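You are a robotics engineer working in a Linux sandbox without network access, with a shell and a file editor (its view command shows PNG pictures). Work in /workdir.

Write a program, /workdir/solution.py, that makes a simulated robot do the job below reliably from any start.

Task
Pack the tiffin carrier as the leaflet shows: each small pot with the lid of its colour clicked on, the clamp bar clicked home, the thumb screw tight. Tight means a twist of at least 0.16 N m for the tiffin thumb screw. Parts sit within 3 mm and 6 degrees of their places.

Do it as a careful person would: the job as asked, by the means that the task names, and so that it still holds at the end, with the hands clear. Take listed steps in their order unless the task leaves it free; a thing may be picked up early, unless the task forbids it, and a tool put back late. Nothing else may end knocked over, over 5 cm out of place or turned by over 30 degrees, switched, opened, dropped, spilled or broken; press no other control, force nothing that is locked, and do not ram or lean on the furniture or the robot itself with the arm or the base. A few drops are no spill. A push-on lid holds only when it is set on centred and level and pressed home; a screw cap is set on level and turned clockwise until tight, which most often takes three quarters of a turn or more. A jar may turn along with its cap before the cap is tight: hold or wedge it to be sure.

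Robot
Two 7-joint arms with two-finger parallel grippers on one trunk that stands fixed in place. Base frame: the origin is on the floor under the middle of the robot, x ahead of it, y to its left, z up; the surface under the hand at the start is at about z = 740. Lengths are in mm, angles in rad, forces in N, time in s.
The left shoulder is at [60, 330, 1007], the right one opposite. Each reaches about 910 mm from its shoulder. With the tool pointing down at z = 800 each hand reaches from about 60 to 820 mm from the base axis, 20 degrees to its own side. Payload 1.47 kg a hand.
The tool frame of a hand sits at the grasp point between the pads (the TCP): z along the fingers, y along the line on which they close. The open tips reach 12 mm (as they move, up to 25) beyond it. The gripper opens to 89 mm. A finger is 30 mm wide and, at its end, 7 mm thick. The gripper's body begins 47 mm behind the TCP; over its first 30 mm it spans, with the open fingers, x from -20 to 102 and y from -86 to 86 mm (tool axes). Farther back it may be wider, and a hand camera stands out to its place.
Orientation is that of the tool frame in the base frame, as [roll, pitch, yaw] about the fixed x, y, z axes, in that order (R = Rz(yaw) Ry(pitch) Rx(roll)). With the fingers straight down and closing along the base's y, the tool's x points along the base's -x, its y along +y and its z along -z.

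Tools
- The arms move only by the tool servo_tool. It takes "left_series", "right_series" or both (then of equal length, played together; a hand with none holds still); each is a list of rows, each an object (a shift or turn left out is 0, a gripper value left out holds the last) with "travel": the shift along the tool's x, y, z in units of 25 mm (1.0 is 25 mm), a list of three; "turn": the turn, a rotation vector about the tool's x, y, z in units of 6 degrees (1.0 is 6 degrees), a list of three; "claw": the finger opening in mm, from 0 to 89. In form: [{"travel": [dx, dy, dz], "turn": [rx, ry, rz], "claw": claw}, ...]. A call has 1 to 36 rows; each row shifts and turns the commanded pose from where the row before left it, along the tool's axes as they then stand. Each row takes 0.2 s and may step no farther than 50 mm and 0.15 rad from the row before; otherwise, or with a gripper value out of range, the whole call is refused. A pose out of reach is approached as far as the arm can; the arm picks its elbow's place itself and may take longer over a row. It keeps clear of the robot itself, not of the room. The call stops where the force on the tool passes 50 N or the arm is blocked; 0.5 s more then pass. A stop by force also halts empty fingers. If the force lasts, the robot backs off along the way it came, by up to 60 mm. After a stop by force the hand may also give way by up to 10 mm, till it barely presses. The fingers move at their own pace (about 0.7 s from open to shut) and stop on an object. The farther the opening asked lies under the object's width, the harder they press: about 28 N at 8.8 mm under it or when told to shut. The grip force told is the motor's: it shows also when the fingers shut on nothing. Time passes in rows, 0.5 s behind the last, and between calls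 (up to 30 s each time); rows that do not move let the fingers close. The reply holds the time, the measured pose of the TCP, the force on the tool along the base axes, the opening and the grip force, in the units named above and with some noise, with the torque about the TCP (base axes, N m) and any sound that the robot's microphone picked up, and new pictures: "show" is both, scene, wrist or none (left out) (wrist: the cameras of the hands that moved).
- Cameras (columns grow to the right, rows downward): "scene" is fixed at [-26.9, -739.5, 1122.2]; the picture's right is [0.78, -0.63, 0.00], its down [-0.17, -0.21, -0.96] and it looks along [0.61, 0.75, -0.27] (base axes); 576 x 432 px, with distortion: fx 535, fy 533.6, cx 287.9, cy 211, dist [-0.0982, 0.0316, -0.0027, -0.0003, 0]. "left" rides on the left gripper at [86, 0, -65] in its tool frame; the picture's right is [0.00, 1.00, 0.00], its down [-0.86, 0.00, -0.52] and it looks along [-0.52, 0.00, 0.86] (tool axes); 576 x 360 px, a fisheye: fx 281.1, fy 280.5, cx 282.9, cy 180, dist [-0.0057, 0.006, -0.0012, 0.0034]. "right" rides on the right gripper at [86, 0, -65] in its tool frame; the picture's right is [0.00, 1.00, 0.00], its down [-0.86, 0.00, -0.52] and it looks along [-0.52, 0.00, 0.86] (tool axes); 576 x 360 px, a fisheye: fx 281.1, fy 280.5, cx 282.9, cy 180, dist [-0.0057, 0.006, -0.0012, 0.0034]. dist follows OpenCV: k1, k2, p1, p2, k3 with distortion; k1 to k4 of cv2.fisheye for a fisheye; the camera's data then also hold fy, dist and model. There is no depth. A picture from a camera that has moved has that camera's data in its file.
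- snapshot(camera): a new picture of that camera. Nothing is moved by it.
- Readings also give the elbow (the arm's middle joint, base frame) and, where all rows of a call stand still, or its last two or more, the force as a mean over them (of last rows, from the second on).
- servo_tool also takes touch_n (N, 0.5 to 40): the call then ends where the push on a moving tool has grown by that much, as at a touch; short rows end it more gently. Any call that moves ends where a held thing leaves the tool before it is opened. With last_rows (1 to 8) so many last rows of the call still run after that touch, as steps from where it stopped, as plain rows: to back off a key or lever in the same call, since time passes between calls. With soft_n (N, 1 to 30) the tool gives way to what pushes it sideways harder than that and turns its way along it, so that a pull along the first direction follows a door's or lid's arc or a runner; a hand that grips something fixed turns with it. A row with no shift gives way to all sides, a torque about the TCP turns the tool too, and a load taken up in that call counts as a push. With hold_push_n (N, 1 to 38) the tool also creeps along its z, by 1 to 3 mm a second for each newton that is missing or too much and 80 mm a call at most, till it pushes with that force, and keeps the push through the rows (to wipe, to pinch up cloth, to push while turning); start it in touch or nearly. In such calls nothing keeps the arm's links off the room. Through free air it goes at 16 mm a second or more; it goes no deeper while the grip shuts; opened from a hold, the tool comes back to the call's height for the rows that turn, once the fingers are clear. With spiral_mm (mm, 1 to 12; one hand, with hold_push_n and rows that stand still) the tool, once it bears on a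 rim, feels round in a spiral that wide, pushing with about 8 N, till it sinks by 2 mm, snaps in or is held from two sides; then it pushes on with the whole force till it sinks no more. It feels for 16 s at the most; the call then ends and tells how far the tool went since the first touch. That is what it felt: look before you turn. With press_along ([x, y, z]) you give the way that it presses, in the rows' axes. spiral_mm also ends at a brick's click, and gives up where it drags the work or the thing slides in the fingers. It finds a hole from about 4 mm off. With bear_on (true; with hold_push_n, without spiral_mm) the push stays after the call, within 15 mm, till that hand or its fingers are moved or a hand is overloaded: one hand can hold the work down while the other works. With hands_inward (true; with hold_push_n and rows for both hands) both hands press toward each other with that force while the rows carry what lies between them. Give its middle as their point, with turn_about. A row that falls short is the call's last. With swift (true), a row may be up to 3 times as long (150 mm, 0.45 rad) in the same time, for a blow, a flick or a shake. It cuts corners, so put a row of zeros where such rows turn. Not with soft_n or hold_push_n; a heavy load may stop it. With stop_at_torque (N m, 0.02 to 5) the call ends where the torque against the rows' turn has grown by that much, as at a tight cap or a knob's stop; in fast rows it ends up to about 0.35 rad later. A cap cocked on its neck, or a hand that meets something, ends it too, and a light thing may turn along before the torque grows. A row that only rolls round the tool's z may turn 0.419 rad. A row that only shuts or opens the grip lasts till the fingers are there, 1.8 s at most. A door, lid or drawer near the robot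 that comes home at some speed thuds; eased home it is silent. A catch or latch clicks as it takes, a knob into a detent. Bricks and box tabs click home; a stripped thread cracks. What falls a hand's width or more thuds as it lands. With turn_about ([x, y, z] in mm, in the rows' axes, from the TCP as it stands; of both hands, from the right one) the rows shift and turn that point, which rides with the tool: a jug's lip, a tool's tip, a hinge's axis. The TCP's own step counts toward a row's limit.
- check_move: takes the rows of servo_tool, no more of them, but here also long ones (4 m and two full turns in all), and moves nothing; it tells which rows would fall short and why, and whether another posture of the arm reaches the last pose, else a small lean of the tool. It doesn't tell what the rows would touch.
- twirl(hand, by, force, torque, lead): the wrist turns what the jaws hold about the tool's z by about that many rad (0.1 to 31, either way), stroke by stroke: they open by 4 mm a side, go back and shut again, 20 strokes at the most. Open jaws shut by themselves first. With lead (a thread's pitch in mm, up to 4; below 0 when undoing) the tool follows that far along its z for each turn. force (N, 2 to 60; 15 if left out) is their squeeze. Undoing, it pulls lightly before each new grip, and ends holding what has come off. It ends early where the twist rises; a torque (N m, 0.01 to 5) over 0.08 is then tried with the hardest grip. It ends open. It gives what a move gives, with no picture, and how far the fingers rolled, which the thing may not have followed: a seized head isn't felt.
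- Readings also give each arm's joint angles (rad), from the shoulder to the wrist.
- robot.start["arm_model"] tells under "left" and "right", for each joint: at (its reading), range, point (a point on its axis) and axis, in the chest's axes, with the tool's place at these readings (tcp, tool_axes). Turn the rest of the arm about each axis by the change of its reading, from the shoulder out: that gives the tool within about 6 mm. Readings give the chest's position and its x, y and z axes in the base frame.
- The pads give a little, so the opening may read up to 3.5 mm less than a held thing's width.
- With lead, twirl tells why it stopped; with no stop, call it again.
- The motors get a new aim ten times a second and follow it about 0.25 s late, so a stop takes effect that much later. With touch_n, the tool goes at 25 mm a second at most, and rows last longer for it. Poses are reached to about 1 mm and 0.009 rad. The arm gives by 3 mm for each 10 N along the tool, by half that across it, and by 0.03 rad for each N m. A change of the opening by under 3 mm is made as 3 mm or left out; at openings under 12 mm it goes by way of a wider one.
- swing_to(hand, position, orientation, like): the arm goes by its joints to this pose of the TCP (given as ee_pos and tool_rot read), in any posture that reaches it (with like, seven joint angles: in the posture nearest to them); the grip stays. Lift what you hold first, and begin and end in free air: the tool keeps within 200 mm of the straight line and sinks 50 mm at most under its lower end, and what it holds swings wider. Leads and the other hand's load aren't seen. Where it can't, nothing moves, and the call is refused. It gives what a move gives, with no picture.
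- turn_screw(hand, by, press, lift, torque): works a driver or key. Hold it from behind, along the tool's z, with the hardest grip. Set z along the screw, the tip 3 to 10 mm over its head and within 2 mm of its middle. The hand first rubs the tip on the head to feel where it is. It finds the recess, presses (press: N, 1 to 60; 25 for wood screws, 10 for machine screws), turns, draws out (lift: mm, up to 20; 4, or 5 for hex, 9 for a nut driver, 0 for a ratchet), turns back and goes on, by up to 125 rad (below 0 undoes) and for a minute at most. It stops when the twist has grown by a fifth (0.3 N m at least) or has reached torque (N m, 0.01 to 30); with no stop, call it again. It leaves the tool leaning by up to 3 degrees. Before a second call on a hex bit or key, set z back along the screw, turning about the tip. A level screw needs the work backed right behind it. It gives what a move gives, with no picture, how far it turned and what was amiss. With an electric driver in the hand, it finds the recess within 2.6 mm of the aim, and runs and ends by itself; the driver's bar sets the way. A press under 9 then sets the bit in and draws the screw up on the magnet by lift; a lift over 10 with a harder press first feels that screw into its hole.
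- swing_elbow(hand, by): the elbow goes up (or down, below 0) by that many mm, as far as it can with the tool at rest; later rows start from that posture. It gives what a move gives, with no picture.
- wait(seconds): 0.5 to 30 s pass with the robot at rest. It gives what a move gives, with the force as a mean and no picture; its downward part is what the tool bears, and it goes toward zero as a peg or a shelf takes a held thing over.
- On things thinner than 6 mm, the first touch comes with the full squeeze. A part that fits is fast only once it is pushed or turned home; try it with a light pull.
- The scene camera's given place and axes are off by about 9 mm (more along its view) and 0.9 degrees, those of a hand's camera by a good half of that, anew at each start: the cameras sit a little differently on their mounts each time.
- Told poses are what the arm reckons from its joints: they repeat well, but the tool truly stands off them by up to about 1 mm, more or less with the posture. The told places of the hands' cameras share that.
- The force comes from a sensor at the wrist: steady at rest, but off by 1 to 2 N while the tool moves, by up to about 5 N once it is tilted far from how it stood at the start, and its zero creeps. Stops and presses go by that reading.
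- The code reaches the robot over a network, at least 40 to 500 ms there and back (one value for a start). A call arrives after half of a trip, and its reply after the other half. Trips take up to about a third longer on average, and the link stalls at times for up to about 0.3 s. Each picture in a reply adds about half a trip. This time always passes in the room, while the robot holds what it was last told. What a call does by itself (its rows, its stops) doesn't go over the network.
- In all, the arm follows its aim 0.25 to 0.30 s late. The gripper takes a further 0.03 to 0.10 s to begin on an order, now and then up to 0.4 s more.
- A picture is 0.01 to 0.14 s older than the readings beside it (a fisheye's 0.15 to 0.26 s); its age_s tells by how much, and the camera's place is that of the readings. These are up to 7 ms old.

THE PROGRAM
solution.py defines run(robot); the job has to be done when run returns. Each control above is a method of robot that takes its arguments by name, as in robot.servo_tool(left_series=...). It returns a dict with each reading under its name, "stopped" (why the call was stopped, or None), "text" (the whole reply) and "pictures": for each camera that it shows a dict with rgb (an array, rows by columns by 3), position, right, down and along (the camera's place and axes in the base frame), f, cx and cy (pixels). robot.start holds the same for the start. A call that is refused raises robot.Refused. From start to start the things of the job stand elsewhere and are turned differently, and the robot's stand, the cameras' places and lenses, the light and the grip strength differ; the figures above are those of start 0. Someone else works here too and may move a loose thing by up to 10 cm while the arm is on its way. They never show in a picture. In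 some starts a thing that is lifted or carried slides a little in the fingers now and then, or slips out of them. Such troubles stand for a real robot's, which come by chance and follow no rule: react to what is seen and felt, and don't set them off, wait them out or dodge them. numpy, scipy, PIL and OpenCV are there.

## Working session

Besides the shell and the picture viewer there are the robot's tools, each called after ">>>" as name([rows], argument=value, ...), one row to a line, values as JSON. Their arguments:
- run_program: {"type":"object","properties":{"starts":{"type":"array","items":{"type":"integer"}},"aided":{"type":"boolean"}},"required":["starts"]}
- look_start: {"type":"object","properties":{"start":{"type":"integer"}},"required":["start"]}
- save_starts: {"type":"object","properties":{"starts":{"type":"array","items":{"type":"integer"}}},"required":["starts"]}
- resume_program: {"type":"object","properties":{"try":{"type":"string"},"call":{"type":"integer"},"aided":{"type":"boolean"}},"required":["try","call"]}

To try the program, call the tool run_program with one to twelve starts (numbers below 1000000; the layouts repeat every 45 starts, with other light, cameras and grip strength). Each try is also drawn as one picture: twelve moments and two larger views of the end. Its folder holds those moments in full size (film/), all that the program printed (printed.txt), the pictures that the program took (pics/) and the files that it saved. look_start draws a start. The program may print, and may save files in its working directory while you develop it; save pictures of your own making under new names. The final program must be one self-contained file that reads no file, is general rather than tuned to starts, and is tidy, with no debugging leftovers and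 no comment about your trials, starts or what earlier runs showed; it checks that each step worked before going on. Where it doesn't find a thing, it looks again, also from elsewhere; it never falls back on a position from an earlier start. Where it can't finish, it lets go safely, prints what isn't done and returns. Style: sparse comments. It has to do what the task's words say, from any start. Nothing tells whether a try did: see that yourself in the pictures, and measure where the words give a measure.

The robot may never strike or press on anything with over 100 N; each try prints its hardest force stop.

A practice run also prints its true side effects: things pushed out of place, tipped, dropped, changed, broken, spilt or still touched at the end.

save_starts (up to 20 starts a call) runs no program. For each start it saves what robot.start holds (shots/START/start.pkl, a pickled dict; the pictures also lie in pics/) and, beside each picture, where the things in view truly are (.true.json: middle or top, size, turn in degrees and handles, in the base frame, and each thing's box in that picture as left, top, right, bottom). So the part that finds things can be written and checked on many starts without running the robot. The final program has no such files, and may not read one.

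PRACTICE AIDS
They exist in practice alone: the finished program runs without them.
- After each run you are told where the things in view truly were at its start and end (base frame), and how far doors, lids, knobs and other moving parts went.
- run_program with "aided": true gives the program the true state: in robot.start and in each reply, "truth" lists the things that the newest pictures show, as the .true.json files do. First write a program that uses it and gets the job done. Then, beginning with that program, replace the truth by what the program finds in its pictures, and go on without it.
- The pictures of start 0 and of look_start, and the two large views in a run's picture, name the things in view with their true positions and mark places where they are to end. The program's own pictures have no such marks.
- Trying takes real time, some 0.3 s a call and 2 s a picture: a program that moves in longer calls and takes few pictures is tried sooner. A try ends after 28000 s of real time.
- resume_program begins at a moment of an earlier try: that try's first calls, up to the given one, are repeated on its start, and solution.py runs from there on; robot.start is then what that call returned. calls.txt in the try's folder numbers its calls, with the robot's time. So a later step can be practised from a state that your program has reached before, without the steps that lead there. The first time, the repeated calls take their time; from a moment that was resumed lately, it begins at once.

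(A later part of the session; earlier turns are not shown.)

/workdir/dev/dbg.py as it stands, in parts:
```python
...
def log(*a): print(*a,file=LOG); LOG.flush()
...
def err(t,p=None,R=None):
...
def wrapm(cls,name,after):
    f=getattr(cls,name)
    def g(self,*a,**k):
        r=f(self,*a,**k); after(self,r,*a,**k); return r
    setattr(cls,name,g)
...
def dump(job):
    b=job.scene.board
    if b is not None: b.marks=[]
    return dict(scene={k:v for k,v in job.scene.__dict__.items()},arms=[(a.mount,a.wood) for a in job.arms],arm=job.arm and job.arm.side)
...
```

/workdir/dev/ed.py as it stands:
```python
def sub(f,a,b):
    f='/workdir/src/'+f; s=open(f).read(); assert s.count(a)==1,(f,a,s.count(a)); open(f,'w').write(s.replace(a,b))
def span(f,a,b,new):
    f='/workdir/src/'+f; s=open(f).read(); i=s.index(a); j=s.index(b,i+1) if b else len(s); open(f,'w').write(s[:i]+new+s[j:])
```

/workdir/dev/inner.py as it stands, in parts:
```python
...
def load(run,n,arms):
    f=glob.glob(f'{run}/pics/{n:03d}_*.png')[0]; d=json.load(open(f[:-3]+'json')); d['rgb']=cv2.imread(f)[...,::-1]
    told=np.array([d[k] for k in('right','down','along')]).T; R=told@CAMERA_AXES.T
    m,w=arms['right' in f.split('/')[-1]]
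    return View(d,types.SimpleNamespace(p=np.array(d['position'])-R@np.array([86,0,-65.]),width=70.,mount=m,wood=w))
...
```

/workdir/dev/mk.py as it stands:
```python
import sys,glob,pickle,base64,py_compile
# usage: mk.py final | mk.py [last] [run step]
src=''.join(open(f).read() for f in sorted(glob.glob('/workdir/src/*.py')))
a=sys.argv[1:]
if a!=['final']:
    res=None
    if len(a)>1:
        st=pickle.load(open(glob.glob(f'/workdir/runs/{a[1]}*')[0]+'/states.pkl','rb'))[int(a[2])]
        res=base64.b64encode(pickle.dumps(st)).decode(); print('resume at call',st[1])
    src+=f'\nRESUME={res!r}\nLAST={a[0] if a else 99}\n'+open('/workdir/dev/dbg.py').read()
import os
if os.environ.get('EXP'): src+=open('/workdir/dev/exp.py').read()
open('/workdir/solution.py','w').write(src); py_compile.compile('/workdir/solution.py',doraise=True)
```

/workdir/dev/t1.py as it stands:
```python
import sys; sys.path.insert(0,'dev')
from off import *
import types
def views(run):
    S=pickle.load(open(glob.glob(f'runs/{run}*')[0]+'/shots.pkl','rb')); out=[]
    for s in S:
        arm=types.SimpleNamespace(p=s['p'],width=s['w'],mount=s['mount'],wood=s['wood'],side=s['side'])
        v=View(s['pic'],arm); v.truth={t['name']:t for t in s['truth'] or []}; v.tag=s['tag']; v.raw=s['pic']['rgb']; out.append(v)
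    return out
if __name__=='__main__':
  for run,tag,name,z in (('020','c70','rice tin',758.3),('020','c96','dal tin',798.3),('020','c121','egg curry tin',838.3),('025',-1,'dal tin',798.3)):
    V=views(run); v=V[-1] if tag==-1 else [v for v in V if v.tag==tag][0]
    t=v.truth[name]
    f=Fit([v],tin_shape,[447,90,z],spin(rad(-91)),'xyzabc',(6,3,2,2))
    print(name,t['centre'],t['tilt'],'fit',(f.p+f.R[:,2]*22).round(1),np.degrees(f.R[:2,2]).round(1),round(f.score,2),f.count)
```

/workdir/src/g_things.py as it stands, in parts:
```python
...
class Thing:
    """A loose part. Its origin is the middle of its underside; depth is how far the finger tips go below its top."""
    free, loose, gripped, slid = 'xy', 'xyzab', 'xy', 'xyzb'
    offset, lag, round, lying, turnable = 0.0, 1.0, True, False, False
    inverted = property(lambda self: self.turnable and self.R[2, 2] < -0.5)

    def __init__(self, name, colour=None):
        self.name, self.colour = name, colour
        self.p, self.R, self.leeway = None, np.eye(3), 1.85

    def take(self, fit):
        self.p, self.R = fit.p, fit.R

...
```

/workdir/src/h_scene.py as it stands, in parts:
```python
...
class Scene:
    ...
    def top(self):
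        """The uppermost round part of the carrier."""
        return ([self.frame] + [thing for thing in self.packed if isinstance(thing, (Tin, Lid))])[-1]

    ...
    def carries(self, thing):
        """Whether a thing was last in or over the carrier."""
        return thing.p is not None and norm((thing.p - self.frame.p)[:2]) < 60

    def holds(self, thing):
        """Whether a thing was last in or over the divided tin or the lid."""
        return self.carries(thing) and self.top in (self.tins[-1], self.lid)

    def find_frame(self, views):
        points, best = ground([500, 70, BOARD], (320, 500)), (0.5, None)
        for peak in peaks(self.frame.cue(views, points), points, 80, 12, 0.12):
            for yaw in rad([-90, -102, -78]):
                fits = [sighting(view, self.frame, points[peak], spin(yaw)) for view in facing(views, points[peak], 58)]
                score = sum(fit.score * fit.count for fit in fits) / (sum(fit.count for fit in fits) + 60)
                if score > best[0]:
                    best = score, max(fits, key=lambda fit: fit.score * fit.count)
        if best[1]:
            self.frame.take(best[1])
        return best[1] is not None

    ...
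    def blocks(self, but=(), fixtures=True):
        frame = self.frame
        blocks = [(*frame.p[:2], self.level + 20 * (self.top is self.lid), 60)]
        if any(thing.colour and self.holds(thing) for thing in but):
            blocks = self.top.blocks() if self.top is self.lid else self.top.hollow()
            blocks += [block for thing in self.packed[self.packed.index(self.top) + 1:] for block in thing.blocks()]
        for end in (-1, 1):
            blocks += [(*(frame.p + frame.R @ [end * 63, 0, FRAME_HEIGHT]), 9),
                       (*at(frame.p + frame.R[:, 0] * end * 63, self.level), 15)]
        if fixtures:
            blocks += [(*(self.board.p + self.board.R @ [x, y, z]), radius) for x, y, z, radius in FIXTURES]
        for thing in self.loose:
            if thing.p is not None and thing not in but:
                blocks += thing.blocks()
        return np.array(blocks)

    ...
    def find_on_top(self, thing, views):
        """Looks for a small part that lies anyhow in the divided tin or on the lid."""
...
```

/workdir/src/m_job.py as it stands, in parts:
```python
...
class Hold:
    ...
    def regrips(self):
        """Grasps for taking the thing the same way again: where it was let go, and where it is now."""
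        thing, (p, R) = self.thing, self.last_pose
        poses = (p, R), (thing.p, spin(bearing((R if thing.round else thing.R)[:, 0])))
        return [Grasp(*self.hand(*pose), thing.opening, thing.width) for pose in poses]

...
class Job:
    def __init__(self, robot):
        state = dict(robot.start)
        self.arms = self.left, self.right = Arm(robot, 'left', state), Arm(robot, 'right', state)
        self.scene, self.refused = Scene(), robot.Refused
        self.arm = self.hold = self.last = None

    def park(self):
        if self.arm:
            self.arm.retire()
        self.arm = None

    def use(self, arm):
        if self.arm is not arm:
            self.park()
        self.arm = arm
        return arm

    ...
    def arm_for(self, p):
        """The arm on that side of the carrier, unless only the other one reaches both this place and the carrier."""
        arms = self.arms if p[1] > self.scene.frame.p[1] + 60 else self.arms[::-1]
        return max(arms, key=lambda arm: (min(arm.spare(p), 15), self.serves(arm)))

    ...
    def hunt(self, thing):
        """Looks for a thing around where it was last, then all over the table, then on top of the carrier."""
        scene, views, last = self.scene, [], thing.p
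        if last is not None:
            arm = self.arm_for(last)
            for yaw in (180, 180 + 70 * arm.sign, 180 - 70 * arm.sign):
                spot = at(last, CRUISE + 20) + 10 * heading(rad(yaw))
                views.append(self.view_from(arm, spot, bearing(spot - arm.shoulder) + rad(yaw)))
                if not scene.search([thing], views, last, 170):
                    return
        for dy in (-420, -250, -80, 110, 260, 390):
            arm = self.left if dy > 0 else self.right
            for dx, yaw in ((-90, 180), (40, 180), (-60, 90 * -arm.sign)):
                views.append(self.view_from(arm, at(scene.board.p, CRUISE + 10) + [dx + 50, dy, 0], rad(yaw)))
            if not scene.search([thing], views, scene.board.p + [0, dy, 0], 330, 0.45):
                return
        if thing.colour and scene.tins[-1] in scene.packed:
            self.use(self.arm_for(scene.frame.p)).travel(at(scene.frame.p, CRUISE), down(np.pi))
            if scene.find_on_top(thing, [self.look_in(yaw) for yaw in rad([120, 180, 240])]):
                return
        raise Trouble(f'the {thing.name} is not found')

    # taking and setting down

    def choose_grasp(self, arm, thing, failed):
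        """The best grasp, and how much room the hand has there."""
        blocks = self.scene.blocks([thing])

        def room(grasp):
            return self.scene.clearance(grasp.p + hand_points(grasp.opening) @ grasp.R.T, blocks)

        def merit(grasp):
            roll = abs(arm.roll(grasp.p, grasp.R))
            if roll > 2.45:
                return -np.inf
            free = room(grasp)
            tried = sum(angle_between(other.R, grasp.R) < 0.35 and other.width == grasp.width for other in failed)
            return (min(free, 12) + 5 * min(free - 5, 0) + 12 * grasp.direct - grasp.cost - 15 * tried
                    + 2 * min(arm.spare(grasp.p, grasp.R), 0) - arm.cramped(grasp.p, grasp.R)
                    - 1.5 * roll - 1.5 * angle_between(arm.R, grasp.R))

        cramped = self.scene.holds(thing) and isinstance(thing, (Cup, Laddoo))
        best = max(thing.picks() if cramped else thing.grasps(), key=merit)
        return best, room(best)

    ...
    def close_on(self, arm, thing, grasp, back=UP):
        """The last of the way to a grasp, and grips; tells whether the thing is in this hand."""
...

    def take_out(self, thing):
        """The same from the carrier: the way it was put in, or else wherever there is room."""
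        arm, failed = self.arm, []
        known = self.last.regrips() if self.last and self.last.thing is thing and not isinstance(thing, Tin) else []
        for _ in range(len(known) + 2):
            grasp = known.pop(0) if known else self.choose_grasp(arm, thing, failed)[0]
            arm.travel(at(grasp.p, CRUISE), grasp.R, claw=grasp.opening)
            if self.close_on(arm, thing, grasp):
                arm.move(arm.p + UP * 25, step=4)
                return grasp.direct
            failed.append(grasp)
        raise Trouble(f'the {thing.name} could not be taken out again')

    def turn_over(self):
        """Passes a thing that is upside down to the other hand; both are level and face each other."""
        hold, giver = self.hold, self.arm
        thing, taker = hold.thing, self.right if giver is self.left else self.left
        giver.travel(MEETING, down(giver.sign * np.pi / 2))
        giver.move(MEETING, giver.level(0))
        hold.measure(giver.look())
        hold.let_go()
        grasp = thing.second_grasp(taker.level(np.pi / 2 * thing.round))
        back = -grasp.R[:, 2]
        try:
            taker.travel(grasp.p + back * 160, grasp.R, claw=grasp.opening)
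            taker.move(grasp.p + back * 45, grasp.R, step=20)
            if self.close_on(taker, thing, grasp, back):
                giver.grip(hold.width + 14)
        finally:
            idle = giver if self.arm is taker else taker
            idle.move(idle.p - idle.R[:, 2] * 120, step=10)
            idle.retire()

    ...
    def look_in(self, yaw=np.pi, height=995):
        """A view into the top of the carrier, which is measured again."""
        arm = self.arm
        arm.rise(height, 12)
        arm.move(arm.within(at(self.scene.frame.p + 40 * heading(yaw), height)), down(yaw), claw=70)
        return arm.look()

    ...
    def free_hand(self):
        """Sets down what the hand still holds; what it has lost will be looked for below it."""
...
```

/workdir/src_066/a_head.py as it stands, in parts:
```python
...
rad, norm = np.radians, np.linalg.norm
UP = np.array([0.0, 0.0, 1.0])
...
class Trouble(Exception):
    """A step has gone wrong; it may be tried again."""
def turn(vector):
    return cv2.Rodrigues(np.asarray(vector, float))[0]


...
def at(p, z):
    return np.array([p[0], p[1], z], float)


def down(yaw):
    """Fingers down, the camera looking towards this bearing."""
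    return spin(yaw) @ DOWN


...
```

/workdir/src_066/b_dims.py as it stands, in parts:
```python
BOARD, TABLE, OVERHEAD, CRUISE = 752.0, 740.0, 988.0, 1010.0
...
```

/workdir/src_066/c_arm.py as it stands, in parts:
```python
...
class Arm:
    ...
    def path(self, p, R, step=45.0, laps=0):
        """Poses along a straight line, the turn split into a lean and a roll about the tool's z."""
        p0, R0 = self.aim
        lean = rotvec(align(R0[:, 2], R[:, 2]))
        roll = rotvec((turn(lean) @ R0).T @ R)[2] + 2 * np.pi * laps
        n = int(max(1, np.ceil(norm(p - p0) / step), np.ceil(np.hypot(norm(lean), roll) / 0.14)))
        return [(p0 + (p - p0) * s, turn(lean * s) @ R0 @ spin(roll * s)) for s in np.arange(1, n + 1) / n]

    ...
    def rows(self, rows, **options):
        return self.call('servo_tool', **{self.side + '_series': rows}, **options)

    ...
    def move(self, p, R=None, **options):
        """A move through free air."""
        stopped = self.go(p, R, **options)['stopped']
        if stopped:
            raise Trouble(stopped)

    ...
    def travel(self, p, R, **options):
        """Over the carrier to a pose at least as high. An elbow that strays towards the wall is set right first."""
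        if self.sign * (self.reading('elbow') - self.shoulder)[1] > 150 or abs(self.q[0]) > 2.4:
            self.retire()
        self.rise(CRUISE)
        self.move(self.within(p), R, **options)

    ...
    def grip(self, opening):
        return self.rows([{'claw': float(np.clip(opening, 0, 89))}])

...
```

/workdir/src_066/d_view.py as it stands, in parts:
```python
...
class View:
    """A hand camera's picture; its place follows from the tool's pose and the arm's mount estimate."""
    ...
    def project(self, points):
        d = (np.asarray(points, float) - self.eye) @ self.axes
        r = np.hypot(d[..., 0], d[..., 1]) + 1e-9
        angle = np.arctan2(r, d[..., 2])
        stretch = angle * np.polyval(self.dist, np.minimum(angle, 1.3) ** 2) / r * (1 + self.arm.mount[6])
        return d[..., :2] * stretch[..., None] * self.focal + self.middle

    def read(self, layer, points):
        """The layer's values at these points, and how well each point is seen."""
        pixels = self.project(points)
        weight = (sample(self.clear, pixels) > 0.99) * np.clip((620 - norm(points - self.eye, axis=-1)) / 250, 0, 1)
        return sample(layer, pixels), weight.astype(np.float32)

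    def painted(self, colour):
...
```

```bash
cd /workdir && python3 - <<'E'
import sys; sys.path.insert(0,'dev')
from ed import *
sub('g_things.py','''    inverted = property(''','''    small = property(lambda self: self.radius < 25)
    inverted = property(''')
sub('h_scene.py','if any(thing.colour and self.holds(thing) for thing in but):','if any(thing.small and self.carries(thing) for thing in but):')
span('h_scene.py','''    def holds(self''','''    def find_frame(self''','')
sub('m_job.py','cramped = self.scene.holds(thing)','cramped = self.scene.carries(thing)')
span('m_job.py','''        if thing.colour and scene.tins[-1] in scene.packed:''','''    # taking and setting down''','''        self.last = None
        if not self.look_on_top(thing):
            raise Trouble(f'the {thing.name} is not found')

    def look_on_top(self, thing):
        scene = self.scene
        if thing.small and scene.tins[-1] in scene.packed:
            self.use(self.arm_for(scene.frame.p)).travel(at(scene.frame.p, CRUISE), down(np.pi))
            return scene.find_on_top(thing, [self.look_in(yaw, CRUISE) for yaw in rad([120, 180, 240])])
        return False

''')
span('m_job.py','''    def take_out(self''','''    def turn_over(self''','''    def take_out(self, thing):
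        """The same from the carrier: the way it was put in, or else wherever there is room."""
        known, failed = self.last.regrips() if self.last and self.last.thing is thing else [], []
        for afresh in (isinstance(thing, Tin), False, False, True):
            if known and not afresh:
                grasp = known.pop(0)
            else:
                self.look_on_top(thing)
                grasp, _ = self.choose_grasp(self.arm, thing, failed)
            self.arm.travel(at(grasp.p, CRUISE), grasp.R, claw=grasp.opening)
            if self.close_on(self.arm, thing, grasp):
                self.arm.move(self.arm.p + UP * 25, step=4)
                return grasp.direct
            failed.append(grasp)
        raise Trouble(f'the {thing.name} could not be taken out again')

''')
E
cat > dev/exp.py <<'E'

# staged: let the part fall from above the carrier the first time it is lowered
_lower=Job.lower; DROPPED=set()
def lower(self,p,R,legs,force,slack):
    t=self.hold.thing
    if t.small and t.name in DROP and t.name not in DROPPED and norm((p-self.scene.frame.p)[:2])<60:
        DROPPED.add(t.name); rng=np.random.default_rng(int(self.arm.p[0]*100)+len(DROPPED))
        self.arm.move(self.arm.p+[*rng.normal(size=2)*4,-rng.uniform(5,40)]-0.2*at(p-self.scene.frame.p,0),self.arm.R@turn(rng.normal(size=3)*0.08))
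        self.arm.grip(self.arm.width+8); self.arm.rows([{}]*5)
        raise Trouble('staged drop '+t.name)
    return _lower(self,p,R,legs,force,slack)
Job.lower=lower
DROP={'pickle pot','chutney pot'}
E
EXP= python3 dev/mk.py 9 067_start41 8 2>&1 | tail -1; python3 - <<'E'
import pickle
print(pickle.load(open('/workdir/runs/066_start41/states.pkl','rb')).keys())
import glob
for f in sorted(glob.glob('/workdir/runs/06*/states.pkl')):
    d=pickle.load(open(f,'rb')); print(f,[(k,v[1]) for k,v in d.items() if k in (5,7,10,15)])
E
```

```text
FileNotFoundError: [Errno 2] No such file or directory: '/workdir/runs/067_start41/states.pkl'
dict_keys([1, 2, 3, 4, 5, 6, 7, 8])
/workdir/runs/060_start118/states.pkl [(5, 217), (7, 307), (10, 404), (15, 576)]
/workdir/runs/060_start141/states.pkl [(5, 183), (7, 229), (10, 312), (15, 417)]
/workdir/runs/060_start145/states.pkl [(5, 142), (7, 208), (10, 294), (15, 411)]
/workdir/runs/060_start154/states.pkl [(5, 165), (7, 226), (10, 296), (15, 407)]
/workdir/runs/060_start157/states.pkl [(5, 152), (7, 193), (10, 275), (15, 417)]
/workdir/runs/060_start193/states.pkl [(5, 144), (7, 205), (10, 277), (15, 383)]
/workdir/runs/060_start194/states.pkl [(5, 144), (7, 190), (10, 266), (15, 386)]
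/workdir/runs/060_start73/states.pkl [(5, 143), (7, 234), (10, 315), (15, 449)]
/workdir/runs/062_start34/states.pkl [(5, 144)]
/workdir/runs/063_start124/states.pkl [(5, 191), (7, 257), (10, 342), (15, 490)]
/workdir/runs/063_start126/states.pkl [(5, 153), (7, 235), (10, 323), (15, 445)]
/workdir/runs/063_start163/states.pkl [(5, 144), (7, 241), (10, 317), (15, 453)]
/workdir/runs/063_start186/states.pkl [(5, 163), (7, 211), (10, 301), (15, 413)]
/workdir/runs/063_start76/states.pkl [(5, 146), (7, 194), (10, 301), (15, 411)]
/workdir/runs/063_start78/states.pkl [(5, 150), (7, 202), (10, 310), (15, 468)]
/workdir/runs/063_start79/states.pkl [(5, 167), (7, 233), (10, 347), (15, 466)]
/workdir/runs/063_start81/states.pkl [(5, 145), (7, 210), (10, 283), (15, 400)]
/workdir/runs/065_start86/states.pkl [(5, 195), (7, 258), (10, 283)]
/workdir/runs/066_start41/states.pkl [(5, 310), (7, 310)]
/workdir/runs/066_start83/states.pkl [(5, 147), (7, 236), (10, 349), (15, 518)]
/workdir/runs/066_start87/states.pkl [(5, 146), (7, 215), (10, 355), (15, 540)]
/workdir/runs/066_start88/states.pkl [(5, 152), (7, 221), (10, 353), (15, 522)]
```

```bash
cd /workdir && cat >> dev/exp.py <<'E'
DROP={'pickle pot','chutney pot','pickle pot lid','chutney pot lid','first laddoo','second laddoo','thumb screw'}
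def attempt(self,work,args=()):
    for _ in range(4):
        try:
            self.free_hand(); work(*args); return True
        except (Trouble,self.refused) as t: pass
    return False
Job.attempt=attempt
E
cat >> dev/dbg.py <<'E'
wrapm(Job,'look_on_top',lambda s,r,t:log('    on top',r,t.name,err(t)))
E
EXP=1 python3 dev/mk.py
```

```text
(no output)
```

>>> run_program(starts=[86,79,88,81], aided=true)

```text
start 86: the program ran to its end; ended at 970 s after 434 calls; force stops 0; side effects: none; picture: runs/068_start86/film.png
truly, at the start (base frame, mm): rice tin middle [510.0, 140.0, 774.0], turned 175.0 degrees; dal tin middle [485.0, 340.0, 774.0], turned -90.0 degrees; egg curry tin middle [319.0, 369.0, 774.0], turned -19.0 degrees; divided tin middle [309.0, 174.0, 774.0], turned 138.0 degrees; chutney pot middle [205.0, -53.0, 757.0], turned -94.0 degrees; laddoo middle [322.0, -88.0, 768.0], turned 23.0 degrees; pickle pot middle [325.0, -214.0, 764.0], turned 20.0 degrees; laddoo middle [406.0, -432.0, 768.0], turned -153.0 degrees; tiffin lid middle [563.0, -185.0, 765.0], turned 60.0 degrees; chutney pot lid middle [320.0, 16.0, 758.0], turned -110.0 degrees; pickle pot lid middle [316.0, -370.0, 758.0], turned 56.0 degrees; tiffin clamp bar middle [485.0, -355.0, 770.0], turned -90.0 degrees; tiffin thumb screw middle [384.0, -309.0, 767.0], turned 117.0 degrees; tiffin frame middle [450.0, -10.0, 856.0], turned -90.0 degrees; tiffin parts board middle [400.0, -10.0, 757.0], turned -90.0 degrees; tiffin leaflet middle [782.0, 55.0, 873.0], turned -86.0 degrees
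truly, at the end (base frame, mm): rice tin middle [449.0, -10.0, 780.0], turned 90.0 degrees; dal tin middle [448.0, -10.0, 820.0], turned 90.0 degrees; egg curry tin middle [447.0, -10.0, 860.0], turned -89.0 degrees; divided tin middle [451.0, -11.0, 903.0], turned 91.0 degrees; chutney pot middle [473.0, -14.0, 906.0], turned 153.0 degrees; laddoo middle [322.0, -88.0, 768.0], turned 23.0 degrees; pickle pot middle [414.0, -14.0, 893.0], turned 18.0 degrees; laddoo middle [406.0, -432.0, 768.0], turned -153.0 degrees; tiffin lid middle [563.0, -185.0, 765.0], turned 60.0 degrees; chutney pot lid middle [320.0, 16.0, 758.0], turned -110.0 degrees; pickle pot lid middle [316.0, -370.0, 758.0], turned 56.0 degrees; tiffin clamp bar middle [485.0, -355.0, 770.0], turned -90.0 degrees; tiffin thumb screw middle [386.0, -307.0, 767.0], turned 52.0 degrees
  !! TROUBLE 108 stopped in row 7 (left hand): the held thing left the tool; the commanded pose is now the measured o
  !! TROUBLE 211 staged drop pickle pot
  !! set_aside
  !! TROUBLE 251 staged drop chutney pot
  !! TROUBLE 258 the chutney pot is not seen in the carrier
  !! hunt chutney pot
  !! set_aside
  !! hunt chutney pot
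  !! TROUBLE 424 the chutney pot could not be taken out again
  !! TROUBLE 431 the chutney pot is not seen in the carrier
Not done: the chutney pot in its compartment; the pickle pot lid clicked on; the chutney pot lid clicked on; the closed pots centred; the first laddoo in its place; the second laddoo in its place; the pots still in their places; the lid on; the clamp bar clicked home; the thumb screw in the bar; the thumb screw tight
steps done 6 calls 434 shots 132 1043s

start 79: the program ran to its end; ended at 815 s after 369 calls; force stops 0; side effects: none; picture: runs/068_start79/film.png
truly, at the start (base frame, mm): rice tin middle [527.0, 260.0, 774.0], turned -73.0 degrees; dal tin middle [515.0, 449.0, 774.0], turned 24.0 degrees; egg curry tin middle [326.0, 470.0, 774.0], turned -71.0 degrees; divided tin middle [273.0, 296.0, 774.0], turned 90.0 degrees; chutney pot middle [356.0, -367.0, 757.0], turned -1.0 degrees; laddoo middle [419.0, -226.0, 768.0], turned -88.0 degrees; pickle pot middle [411.0, -332.0, 764.0], turned -159.0 degrees; laddoo middle [277.0, -258.0, 768.0], turned -70.0 degrees; tiffin lid middle [579.0, -160.0, 763.0], turned -7.0 degrees; chutney pot lid middle [435.0, -38.0, 758.0], turned 34.0 degrees; pickle pot lid middle [434.0, -139.0, 758.0], turned -74.0 degrees; tiffin clamp bar middle [485.0, -255.0, 770.0], turned -90.0 degrees; tiffin thumb screw middle [368.0, -268.0, 767.0], turned 52.0 degrees; tiffin frame middle [450.0, 90.0, 856.0], turned -90.0 degrees; tiffin parts board middle [400.0, 90.0, 757.0], turned -90.0 degrees; tiffin leaflet middle [781.0, -8.0, 873.0], turned -85.0 degrees
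truly, at the end (base frame, mm): rice tin middle [450.0, 89.0, 780.0], turned -91.0 degrees; dal tin middle [451.0, 89.0, 820.0], turned 89.0 degrees; egg curry tin middle [451.0, 89.0, 860.0], turned 88.0 degrees; divided tin middle [451.0, 89.0, 900.0], turned -92.0 degrees; chutney pot middle [491.0, 86.0, 900.0], turned 89.0 degrees; laddoo middle [419.0, -226.0, 768.0], turned -88.0 degrees; pickle pot middle [417.0, 87.0, 895.0], turned 14.0 degrees; laddoo middle [277.0, -258.0, 768.0], turned -70.0 degrees; tiffin lid middle [579.0, -160.0, 762.0], turned -7.0 degrees; chutney pot lid middle [435.0, -38.0, 758.0], turned 35.0 degrees; pickle pot lid middle [434.0, -139.0, 758.0], turned -74.0 degrees; tiffin clamp bar middle [485.0, -255.0, 770.0], turned -90.0 degrees; tiffin thumb screw middle [370.0, -268.0, 767.0], turned 9.0 degrees
  !! TROUBLE 175 staged drop pickle pot
  !! set_aside
  !! set_aside
  !! TROUBLE 262 staged drop chutney pot
  !! TROUBLE 269 the chutney pot is not seen in the carrier
  !! hunt chutney pot
  !! TROUBLE 359 the chutney pot could not be taken out again
  !! TROUBLE 366 the chutney pot is not seen in the carrier
Not done: the chutney pot in its compartment; the pickle pot lid clicked on; the chutney pot lid clicked on; the closed pots centred; the first laddoo in its place; the second laddoo in its place; the pots still in their places; the lid on; the clamp bar clicked home; the thumb screw in the bar; the thumb screw tight
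steps done 6 calls 369 shots 104 858s

start 88: the program ran to its end; ended at 650 s after 306 calls; force stops 0; side effects: none; picture: runs/068_start88/film.png
truly, at the start (base frame, mm): rice tin middle [684.0, 249.0, 771.0], turned -92.0 degrees; dal tin middle [649.0, 451.0, 774.0], turned 139.0 degrees; egg curry tin middle [424.0, 512.0, 774.0], turned 22.0 degrees; divided tin middle [394.0, 254.0, 774.0], turned -69.0 degrees; chutney pot middle [396.0, 128.0, 764.0], turned 168.0 degrees; laddoo middle [419.0, -201.0, 768.0], turned 103.0 degrees; pickle pot middle [516.0, -26.0, 764.0], turned 18.0 degrees; laddoo middle [482.0, -433.0, 758.0], turned -143.0 degrees; tiffin lid middle [646.0, -74.0, 765.0], turned 64.0 degrees; chutney pot lid middle [438.0, -28.0, 758.0], turned 127.0 degrees; pickle pot lid middle [358.0, -294.0, 758.0], turned -174.0 degrees; tiffin clamp bar middle [585.0, -255.0, 770.0], turned -90.0 degrees; tiffin thumb screw middle [410.0, -341.0, 756.0], turned -19.0 degrees; tiffin frame middle [550.0, 90.0, 856.0], turned -90.0 degrees; tiffin parts board middle [500.0, 90.0, 757.0], turned -90.0 degrees
truly, at the end (base frame, mm): rice tin middle [544.0, 89.0, 780.0], turned -88.0 degrees; dal tin middle [544.0, 89.0, 820.0], turned 92.0 degrees; egg curry tin middle [544.0, 88.0, 860.0], turned -88.0 degrees; divided tin middle [545.0, 88.0, 900.0], turned -88.0 degrees; chutney pot middle [396.0, 128.0, 764.0], turned 168.0 degrees; laddoo middle [419.0, -201.0, 768.0], turned 103.0 degrees; pickle pot middle [550.0, 54.0, 900.0], turned 49.0 degrees; laddoo middle [482.0, -433.0, 758.0], turned -143.0 degrees; tiffin lid middle [646.0, -74.0, 765.0], turned 64.0 degrees; chutney pot lid middle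 [438.0, -28.0, 758.0], turned 127.0 degrees; pickle pot lid middle [358.0, -294.0, 758.0], turned -174.0 degrees; tiffin clamp bar middle [585.0, -255.0, 770.0], turned -90.0 degrees; tiffin thumb screw middle [409.0, -341.0, 756.0], turned -28.0 degrees
  !! set_aside
  !! TROUBLE 197 staged drop pickle pot
  !! TROUBLE 203 the pickle pot is not seen in the carrier
  !! hunt pickle pot
  !! TROUBLE 296 the pickle pot could not be taken out again
  !! TROUBLE 303 the pickle pot is not seen in the carrier
Not done: the pickle pot in its compartment; the chutney pot in its compartment; the pickle pot lid clicked on; the chutney pot lid clicked on; the closed pots centred; the first laddoo in its place; the second laddoo in its place; the pots still in their places; the lid on; the clamp bar clicked home; the thumb screw in the bar; the thumb screw tight
steps done 5 calls 306 shots 91 725s

start 81: the program ran to its end; ended at 699 s after 339 calls; force stops 0; side effects: none; picture: runs/068_start81/film.png
truly, at the start (base frame, mm): rice tin middle [509.0, 212.0, 774.0], turned 77.0 degrees; dal tin middle [545.0, 432.0, 774.0], turned 120.0 degrees; egg curry tin middle [354.0, 485.0, 772.0], turned 80.0 degrees; divided tin middle [299.0, 222.0, 774.0], turned 89.0 degrees; chutney pot middle [432.0, -358.0, 764.0], turned -139.0 degrees; laddoo middle [381.0, -188.0, 768.0], turned -169.0 degrees; pickle pot middle [205.0, -58.0, 757.0], turned -93.0 degrees; laddoo middle [371.0, -128.0, 768.0], turned 144.0 degrees; tiffin lid middle [485.0, -140.0, 765.0], turned -90.0 degrees; chutney pot lid middle [408.0, -283.0, 758.0], turned 52.0 degrees; pickle pot lid middle [320.0, -5.0, 758.0], turned -86.0 degrees; tiffin clamp bar middle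 [485.0, -305.0, 770.0], turned -90.0 degrees; tiffin thumb screw middle [292.0, -198.0, 767.0], turned 23.0 degrees; tiffin frame middle [450.0, 40.0, 856.0], turned -90.0 degrees; tiffin parts board middle [400.0, 40.0, 757.0], turned -90.0 degrees; tiffin leaflet middle [745.0, -59.0, 873.0], turned -79.0 degrees
truly, at the end (base frame, mm): rice tin middle [449.0, 41.0, 780.0], turned -90.0 degrees; dal tin middle [448.0, 41.0, 820.0], turned 90.0 degrees; egg curry tin middle [448.0, 40.0, 860.0], turned -89.0 degrees; divided tin middle [448.0, 40.0, 900.0], turned 91.0 degrees; chutney pot middle [482.0, 46.0, 900.0], turned -170.0 degrees; laddoo middle [381.0, -188.0, 768.0], turned -169.0 degrees; pickle pot middle [414.0, 39.0, 895.0], turned -155.0 degrees; laddoo middle [371.0, -128.0, 768.0], turned 144.0 degrees; tiffin lid middle [485.0, -140.0, 765.0], turned -90.0 degrees; chutney pot lid middle [408.0, -283.0, 758.0], turned 52.0 degrees; pickle pot lid middle [320.0, -5.0, 758.0], turned -86.0 degrees; tiffin clamp bar middle [485.0, -305.0, 770.0], turned -90.0 degrees; tiffin thumb screw middle [294.0, -198.0, 767.0], turned 5.0 degrees
  !! set_aside
  !! TROUBLE 192 staged drop pickle pot
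  !! TROUBLE 220 staged drop chutney pot
  !! TROUBLE 238 the chutney pot is not seen in the carrier
  !! hunt chutney pot
  !! TROUBLE 329 the chutney pot could not be taken out again
  !! TROUBLE 336 the chutney pot is not seen in the carrier
Not done: the chutney pot in its compartment; the pickle pot lid clicked on; the chutney pot lid clicked on; the closed pots centred; the first laddoo in its place; the second laddoo in its place; the pots still in their places; the lid on; the clamp bar clicked home; the thumb screw in the bar; the thumb screw tight
steps done 6 calls 339 shots 100 794s
```

```bash
cd /workdir; for r in 86 79 88 81; do echo == $r; grep -n "staged\|on top\|     grasp.*pot\|compartment \|touch \[\|TROUBLE\|set_aside\|stopped in" runs/068_start$r/log.txt | sed -n '/staged/,$p' | cut -c1-170 | head -48; done
```

```text
== 86
461:  !! TROUBLE 211 staged drop pickle pot
469:    compartment True [ 1.4 -1.   0. ] [417.8 -11.5 883.3] err [ 0.8 -0.5  0.3] dyaw 0.0 tilt 0/0
473:     grasp chutney pot [203.8 -52.5 776.1] yaw -4 lean 0 False 34.0 room 15.4
478:     grasp chutney pot [203.7 -52.7 776.1] yaw -4 lean 0 False 34.0 room 15.4
483:     grasp chutney pot [203.3 -52.7 776.1] yaw -4 lean 0 False 34.0 room 15.8
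488:     grasp chutney pot [202.9 -52.5 776.1] yaw -4 lean 0 False 34.0 room 16.3
494:  !! set_aside
501:  c232 r servo n25 {'touch_n': 3} p [ 286.3 -177.2  782. ] yaw -60 lean 60 F [-1.3  1.5  3. ] T-0.05 w 33.2 18.1 q7 -2.9 E188,-306,1274 stopped in row 20 (right hand)
505:     grasp chutney pot [ 277.3 -173.4  791.1] yaw -140 lean 0 True 34.0 room 22.9
511:     grasp chutney pot [ 276.1 -170.6  791.1] yaw -140 lean 0 True 34.0 room 22.9
516:     grasp chutney pot [ 275.9 -170.8  791.1] yaw -140 lean 0 True 34.0 room 22.9
521:     grasp chutney pot [ 275.8 -170.8  791.1] yaw -140 lean 0 True 34.0 room 22.9
539:  !! TROUBLE 251 staged drop chutney pot
554:  !! TROUBLE 258 the chutney pot is not seen in the carrier
633:    on top True chutney pot [494.7  -6.8 894.7] err [ 5.9 -1.2  4.5] dyaw 0.0 tilt 35/90
644:    on top False chutney pot [494.7  -6.8 894.7] err [ 5.9 -1.2  4.5] dyaw 0.0 tilt 35/90
645:     grasp chutney pot [495.4  -9.  930.4] yaw -60 lean 0 False 34.0 room -0.3
651:  !! set_aside
656:  c323 r servo n25 {'touch_n': 3} p [ 383.7 -149.1  781.7] yaw 120 lean 34 F [ 0.4 -0.6 -2.6] T-0.01 w 29.2 0.1 q7 2.7 E173,-298,1280 stopped in row 15 (right hand): 
660:     grasp chutney pot [ 388.3 -170.4  791.1] yaw -160 lean 0 True 34.0 room 22.9
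758:    on top True chutney pot [464.8 -23.  906.3] err [-0.1 -0.3 -0. ] dyaw 0.0 tilt 82/83
770:    on top True chutney pot [464.7 -23.1 905.3] err [-0.1 -0.5 -1. ] dyaw 0.0 tilt 82/83
771:     grasp chutney pot [469.  -19.1 928.1] yaw -130 lean 0 False 34.0 room 3.3
774:  c391 r servo n9 {'touch_n': 5} p [469.7 -18.4 949.9] yaw -130 lean 0 F [-0.4  0.3 -0.1] T0.01 w 38.8 0.1 q7 -0.1 E155,-291,1285 stopped in row 4 (right hand): the f
787:    on top True chutney pot [464.9 -23.1 904.6] err [ 0.1 -0.5  0.1] dyaw 0.0 tilt 83/84
788:     grasp chutney pot [469.2 -19.1 927. ] yaw -130 lean 0 False 34.0 room 3.1
791:  c402 r servo n8 {'touch_n': 5} p [469.1 -18.6 949.4] yaw -130 lean 0 F [-0.5  0.2  0.1] T0.00 w 38.8 0.1 q7 -0.2 E151,-285,1287 stopped in row 3 (right hand): the f
804:    on top True chutney pot [464.6 -23.1 904. ] err [-0.2 -0.4 -0.6] dyaw 0.0 tilt 83/84
805:     grasp chutney pot [469.  -19.  926.4] yaw -130 lean 0 False 34.0 room 3.3
808:  c413 r servo n8 {'touch_n': 5} p [469.  -18.9 949.1] yaw -130 lean 0 F [-0.8  0.4  0.1] T0.00 w 38.8 0.2 q7 -0.2 E148,-282,1286 stopped in row 3 (right hand): the f
821:    on top True chutney pot [465.1 -23.4 905.6] err [ 0.2 -0.7  0.9] dyaw 0.0 tilt 84/85
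822:     grasp chutney pot [469.3 -19.3 927.8] yaw -130 lean 0 False 34.0 room 2.9
825:  c424 r servo n9 {'touch_n': 5} p [469.2 -19.2 948.7] yaw -130 lean 0 F [-0.6  0.1  0.4] T0.00 w 38.8 0.1 q7 -0.2 E146,-279,1287 stopped in row 4 (right hand): the f
826:  !! TROUBLE 424 the chutney pot could not be taken out again
841:  !! TROUBLE 431 the chutney pot is not seen in the carrier
== 79
380:  !! TROUBLE 175 staged drop pickle pot
390:  c181 r servo n16 {'touch_n': 2} p [417.3  91.9 931.9] yaw 179 lean 0 F [-0.3 -0.1  0.6] T0.00 w 12.0 0.1 q7 1.1 E189,-256,1264 stopped in row 13 (right hand): the f
391:    touch [417.3  91.5 907.3] met 907.1
400:    compartment True [-0.7 -0.6  0. ] [414.4  88.5 883.3] err [1.4 0.5 0.3] dyaw 0.0 tilt 0/180
404:     grasp chutney pot [ 355.3 -361.2  776.2] yaw -90 lean -15 False 34.0 room 11.3
409:     grasp chutney pot [ 355.7 -360.9  776.2] yaw -90 lean -15 False 34.0 room 11.3
414:     grasp chutney pot [ 355.7 -360.8  776.2] yaw -90 lean -15 False 34.0 room 11.3
419:     grasp chutney pot [ 355.6 -360.7  776.2] yaw -90 lean -15 False 34.0 room 11.3
425:  !! set_aside
432:  c204 r servo n25 {'touch_n': 3} p [ 321.8 -184.   779. ] yaw 120 lean 60 F [ 0.3 -0.1  1.2] T0.00 w 33.2 18.7 q7 2.1 E-95,-124,1156 stopped in row 21 (right hand): 
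436:     grasp chutney pot [ 322.9 -197.8  791.1] yaw -160 lean 0 True 34.0 room 22.9
442:     grasp chutney pot [ 323.9 -200.2  791.1] yaw -160 lean 0 True 34.0 room 22.9
447:     grasp chutney pot [ 324.1 -200.1  791.1] yaw -160 lean 0 True 34.0 room 22.9
454:     grasp chutney pot [ 271.8 -159.6  791.1] yaw -150 lean 0 True 34.0 room 22.9
460:     grasp chutney pot [ 270.  -159.2  791.1] yaw -150 lean 0 True 34.0 room 22.9
465:     grasp chutney pot [ 270.3 -159.   791.1] yaw -150 lean 0 True 34.0 room 22.9
470:     grasp chutney pot [ 270.2 -159.   791.1] yaw -150 lean 0 True 34.0 room 22.9
493:  !! set_aside
499:  c242 l servo n22 {'touch_n': 3} p [ 343.5 -148.8  792.4] yaw 120 lean 0 F [0.2 0.  0.3] T-0.01 w 33.6 18.2 q7 0.2 E202,195,1231 stopped in row 15 (left hand): the f
505:     grasp chutney pot [ 338.6 -152.1  791.1] yaw -150 lean 0 True 34.0 room 22.9
510:     grasp chutney pot [ 338.6 -150.8  791.1] yaw -150 lean 0 True 34.0 room 22.9
515:     grasp chutney pot [ 338.3 -150.7  791.1] yaw -150 lean 0 True 34.0 room 22.9
520:     grasp chutney pot [ 338.3 -150.7  791.1] yaw -150 lean 0 True 34.0 room 22.9
538:  !! TROUBLE 262 staged drop chutney pot
553:  !! TROUBLE 269 the chutney pot is not seen in the carrier
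632:    on top True chutney pot [493.8  89.9 879.6] err [ 3.3 -0.3 -8.6] dyaw 0.0 tilt 9/90
643:    on top False chutney pot [493.8  89.9 879.6] err [ 3.3 -0.3 -8.6] dyaw 0.0 tilt 9/90
644:     grasp chutney pot [494.6  95.3 917.5] yaw -110 lean -15 False 34.0 room -0.5
647:  c327 r servo n9 {'touch_n': 5} p [495.   96.1 921.4] yaw -110 lean 15 F [-0.7 -0.7  2.5] T0.04 w 38.8 0.4 q7 -0.2 E271,-189,1161 stopped in row 9 (right hand): the 
660:    on top True chutney pot [494.5  88.8 878.8] err [ 3.9 -0.6 -9.3] dyaw 0.0 tilt 8/90
661:     grasp chutney pot [492.9  88.4 917.7] yaw -150 lean 0 False 34.0 room -1.3
663:  c337 r servo n14 {'touch_n': 8} p [493.2  89.5 946.9] yaw -150 lean 0 F [-1.  -0.3  1.8] T-0.01 w 38.8 0.6 q7 0.5 E236,-249,1233 stopped in row 14 (right hand): the
676:    on top True chutney pot [505.9  85.2 903.3] err [ 3.2 -0.2  0.7] dyaw 0.0 tilt 102/90
677:     grasp chutney pot [485.2  85.8 922.3] yaw -180 lean 0 False 34.0 room -1.1
680:  c348 r servo n9 {'touch_n': 5} p [485.3  85.8 946.8] yaw -180 lean 0 F [-0.6 -0.5  1.9] T0.00 w 38.8 1.0 q7 0.9 E220,-244,1242 stopped in row 3 (right hand): the fo
693:    on top True chutney pot [505.8  85.3 903.5] err [ 3.1 -0.4  0.9] dyaw 0.0 tilt 103/90
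694:     grasp chutney pot [485.1  85.6 922.5] yaw 0 lean 0 False 34.0 room -1.2
697:  c359 r servo n9 {'touch_n': 5} p [485.2  85.7 946.9] yaw -0 lean 0 F [-0.2 -0.7  2.1] T-0.01 w 38.8 0.7 q7 -2.1 E252,-269,1225 stopped in row 3 (right hand): the fo
698:  !! TROUBLE 359 the chutney pot could not be taken out again
713:  !! TROUBLE 366 the chutney pot is not seen in the carrier
== 88
444:  !! TROUBLE 197 staged drop pickle pot
458:  !! TROUBLE 203 the pickle pot is not seen in the carrier
537:    on top True pickle pot [541.9  65.2 900.9] err [0.6 2.  1.5] dyaw 0.0 tilt 87/90
549:    on top True pickle pot [541.9  65.2 901. ] err [0.7 2.1 1.5] dyaw 0.0 tilt 87/90
550:     grasp pickle pot [543.8  62.9 921.9] yaw 140 lean 0 False 34.0 room -5.9
553:  c261 r servo n9 {'touch_n': 5} p [543.5  62.7 946.3] yaw 140 lean 0 F [-0.6 -0.6  2. ] T-0.02 w 39.2 0.9 q7 1.5 E243,-238,1223 stopped in row 4 (right hand): the fo
566:    on top True pickle pot [541.9  65.5 901.7] err [0.7 2.3 2.3] dyaw 0.0 tilt 87/90
567:     grasp pickle pot [543.8  63.1 922.8] yaw -40 lean 0 False 34.0 room -5.8
570:  c272 r servo n9 {'touch_n': 5} p [543.1  65.1 936.6] yaw -40 lean 0 F [-0.1  2.4 -0.4] T-0.06 w 38.5 0.2 q7 -1.4 E282,-273,1197 stopped in row 6 (right hand): the f
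583:    on top True pickle pot [550.1  46.4 882.7] err [ 0.5 -2.3 -6.5] dyaw 0.0 tilt 26/90
584:     grasp pickle pot [550.5  60.7 919.9] yaw -90 lean 0 False 34.0 room 0.2
602:    on top True pickle pot [544.6  49.3 882.3] err [-0.8 -2.4 -6.9] dyaw 0.0 tilt 25/90
603:     grasp pickle pot [556.1  57.4 919.5] yaw -140 lean 0 False 34.0 room -1.7
606:  c296 r servo n10 {'touch_n': 5} p [556.3  57.7 946.7] yaw -140 lean 0 F [ 0.3 -0.2  1.3] T-0.02 w 39.2 0.1 q7 0.2 E260,-250,1212 stopped in row 3 (right hand): the 
607:  !! TROUBLE 296 the pickle pot could not be taken out again
622:  !! TROUBLE 303 the pickle pot is not seen in the carrier
== 81
411:  !! TROUBLE 192 staged drop pickle pot
421:  c198 r servo n15 {'touch_n': 2} p [419.1  38.3 932.4] yaw -179 lean 0 F [0.1 0.  0.7] T0.01 w 12.1 0.1 q7 0.8 E146,-269,1285 stopped in row 11 (right hand): the for
422:    touch [418.4  38.3 907.3] met 907.6
431:    compartment True [-1.2 -0.4  0. ] [414.9  39.2 883.3] err [0.9 0.2 0.3] dyaw 0.0 tilt 0/0
435:     grasp chutney pot [ 427.3 -359.3  791.1] yaw -180 lean 0 True 34.0 room 22.9
440:     grasp chutney pot [ 427.6 -358.7  791.1] yaw -180 lean 0 True 34.0 room 22.8
445:     grasp chutney pot [ 426.7 -358.7  791.1] yaw -180 lean 0 True 34.0 room 22.5
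450:     grasp chutney pot [ 426.4 -358.6  791.1] yaw -180 lean 0 True 34.0 room 22.3
468:  !! TROUBLE 220 staged drop chutney pot
485:  c229 r servo n16 {'touch_n': 2} p [485.6  40.4 942.4] yaw -179 lean 0 F [-0.3 -0.2  1.3] T-0.01 w 12.1 0.0 q7 0.8 E185,-252,1266 stopped in row 4 (right hand): the 
486:    touch [484.6  40.4 907.3] met 917.6
502:  !! TROUBLE 238 the chutney pot is not seen in the carrier
581:    on top True chutney pot [485.7  35.4 901.1] err [0.9 1.  2.5] dyaw 0.0 tilt 83/90
593:    on top True chutney pot [482.   51.6 880.3] err [ 0.6  2.2 -8.2] dyaw 0.0 tilt 17/90
594:     grasp chutney pot [482.1  51.2 918.6] yaw -80 lean 0 False 34.0 room -1.4
597:  c296 r servo n10 {'touch_n': 5} p [482.7  51.9 947.1] yaw -80 lean 1 F [-0.6 -0.9  3.6] T-0.02 w 38.6 0.1 q7 -0.8 E215,-277,1255 stopped in row 3 (right hand): the 
610:    on top True chutney pot [486.   35.3 901.8] err [1.2 0.9 3.2] dyaw 0.0 tilt 83/90
611:     grasp chutney pot [483.2  46.9 924.1] yaw 100 lean 0 False 34.0 room -1.1
614:  c307 r servo n8 {'touch_n': 5} p [483.8  46.8 947.5] yaw 100 lean 0 F [-0.2 -0.6  2.2] T-0.02 w 38.6 0.0 q7 2.2 E188,-251,1264 stopped in row 4 (right hand): the fo
627:    on top True chutney pot [482.2  52.  881.9] err [ 0.9  2.4 -6.6] dyaw 0.0 tilt 18/90
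628:     grasp chutney pot [482.4  51.3 920.1] yaw -80 lean 0 False 34.0 room -1.1
631:  c318 r servo n10 {'touch_n': 5} p [483.2  51.6 947.2] yaw -80 lean 0 F [-0.1 -0.8  3. ] T-0.02 w 38.6 0.0 q7 -0.8 E203,-263,1258 stopped in row 4 (right hand): the 
644:    on top True chutney pot [481.3  52.4 888.2] err [-0.2  3.5 -0.2] dyaw 0.0 tilt 14/90
645:     grasp chutney pot [480.1  39.8 925. ] yaw -100 lean 15 False 34.0 room -2.1
648:  c329 r servo n9 {'touch_n': 5} p [480.8  39.6 949.9] yaw -100 lean 15 F [-1.4  0.4  3.5] T-0.07 w 38.6 0.0 q7 -0.8 E154,-280,1284 stopped in row 4 (right hand): the
649:  !! TROUBLE 329 the chutney pot could not be taken out again
664:  !! TROUBLE 336 the chutney pot is not seen in the carrier
```

```bash
cd /workdir && cat > dev/top2.py <<'E'
from t1 import *
import re
# dataset of look_on_top triples
D=[]
for run in sys.argv[1:]:
  for r in sorted(glob.glob(f'runs/{run}*')):
    L=open(r+'/log.txt').read().split('\n'); S=pickle.load(open(r+'/shots.pkl','rb')); sh=[]; last=None
    for l in L:
        if l.startswith('  shot'): sh.append(int(l.split()[1]))
        m=re.match(r'    on top \w+ (.*?) (\[|MISS)',l)
        if m:
            T={t['name']:t for t in S[sh[-2]]['truth']}; t=T.get({'thumb screw':'tiffin thumb screw'}.get(m[1],m[1]))
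            if t and (last is None or norm(np.array(t['centre'])-last)>2):
                D.append(dict(run=r[5:],name=m[1],shots=[S[k] for k in sh[-3:]],T=T,t=t)); last=np.array(t['centre'])
pickle.dump(D,open('dev/top.pkl','wb'))
ims=[]
for d in D:
    print(d['run'],d['name'],np.array(d['t']['centre'])-d['T']['divided tin']['centre'],d['t']['tilt'],d['t']['yaw'])
    for s in d['shots']:
        v=View(s['pic'],types.SimpleNamespace(p=s['p'],width=s['w'],mount=s['mount'],wood=s['wood'],side=s['side']))
        u=v.project(np.array(d['t']['centre'])).astype(int); col='red' if 'pickle' in d['name'] else 'green'
        im=np.pad(s['pic']['rgb'],((50,50),(50,50),(0,0)))[u[1]:u[1]+100,u[0]:u[0]+100]; m=np.pad(v.painted(col),50)[u[1]:u[1]+100,u[0]:u[0]+100]
        ims.append(cv2.resize(np.hstack([im,np.dstack([m*255]*3).astype(np.uint8)]),None,fx=1.6,fy=1.6))
ims+=[0*ims[0]]*(-len(ims)%6)
cv2.imwrite('dev/a.png',np.vstack([np.hstack(ims[i:i+6]) for i in range(0,len(ims),6)])[...,::-1])
E
python3 dev/top2.py 068
```

```text
068_start79 chutney pot [41.  0.  0.] 90 90.0
068_start79 chutney pot [40. -3.  0.] 90 89.0
068_start81 chutney pot [33.  6.  0.] 90 -169.0
068_start86 divided tin [0. 0. 0.] 2 90.0
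068_start86 chutney pot [36. 10.  0.] 90 130.0
068_start86 chutney pot [22. -3.  4.] 83 155.0
068_start88 pickle pot [  6. -34.   0.] 90 46.0
```

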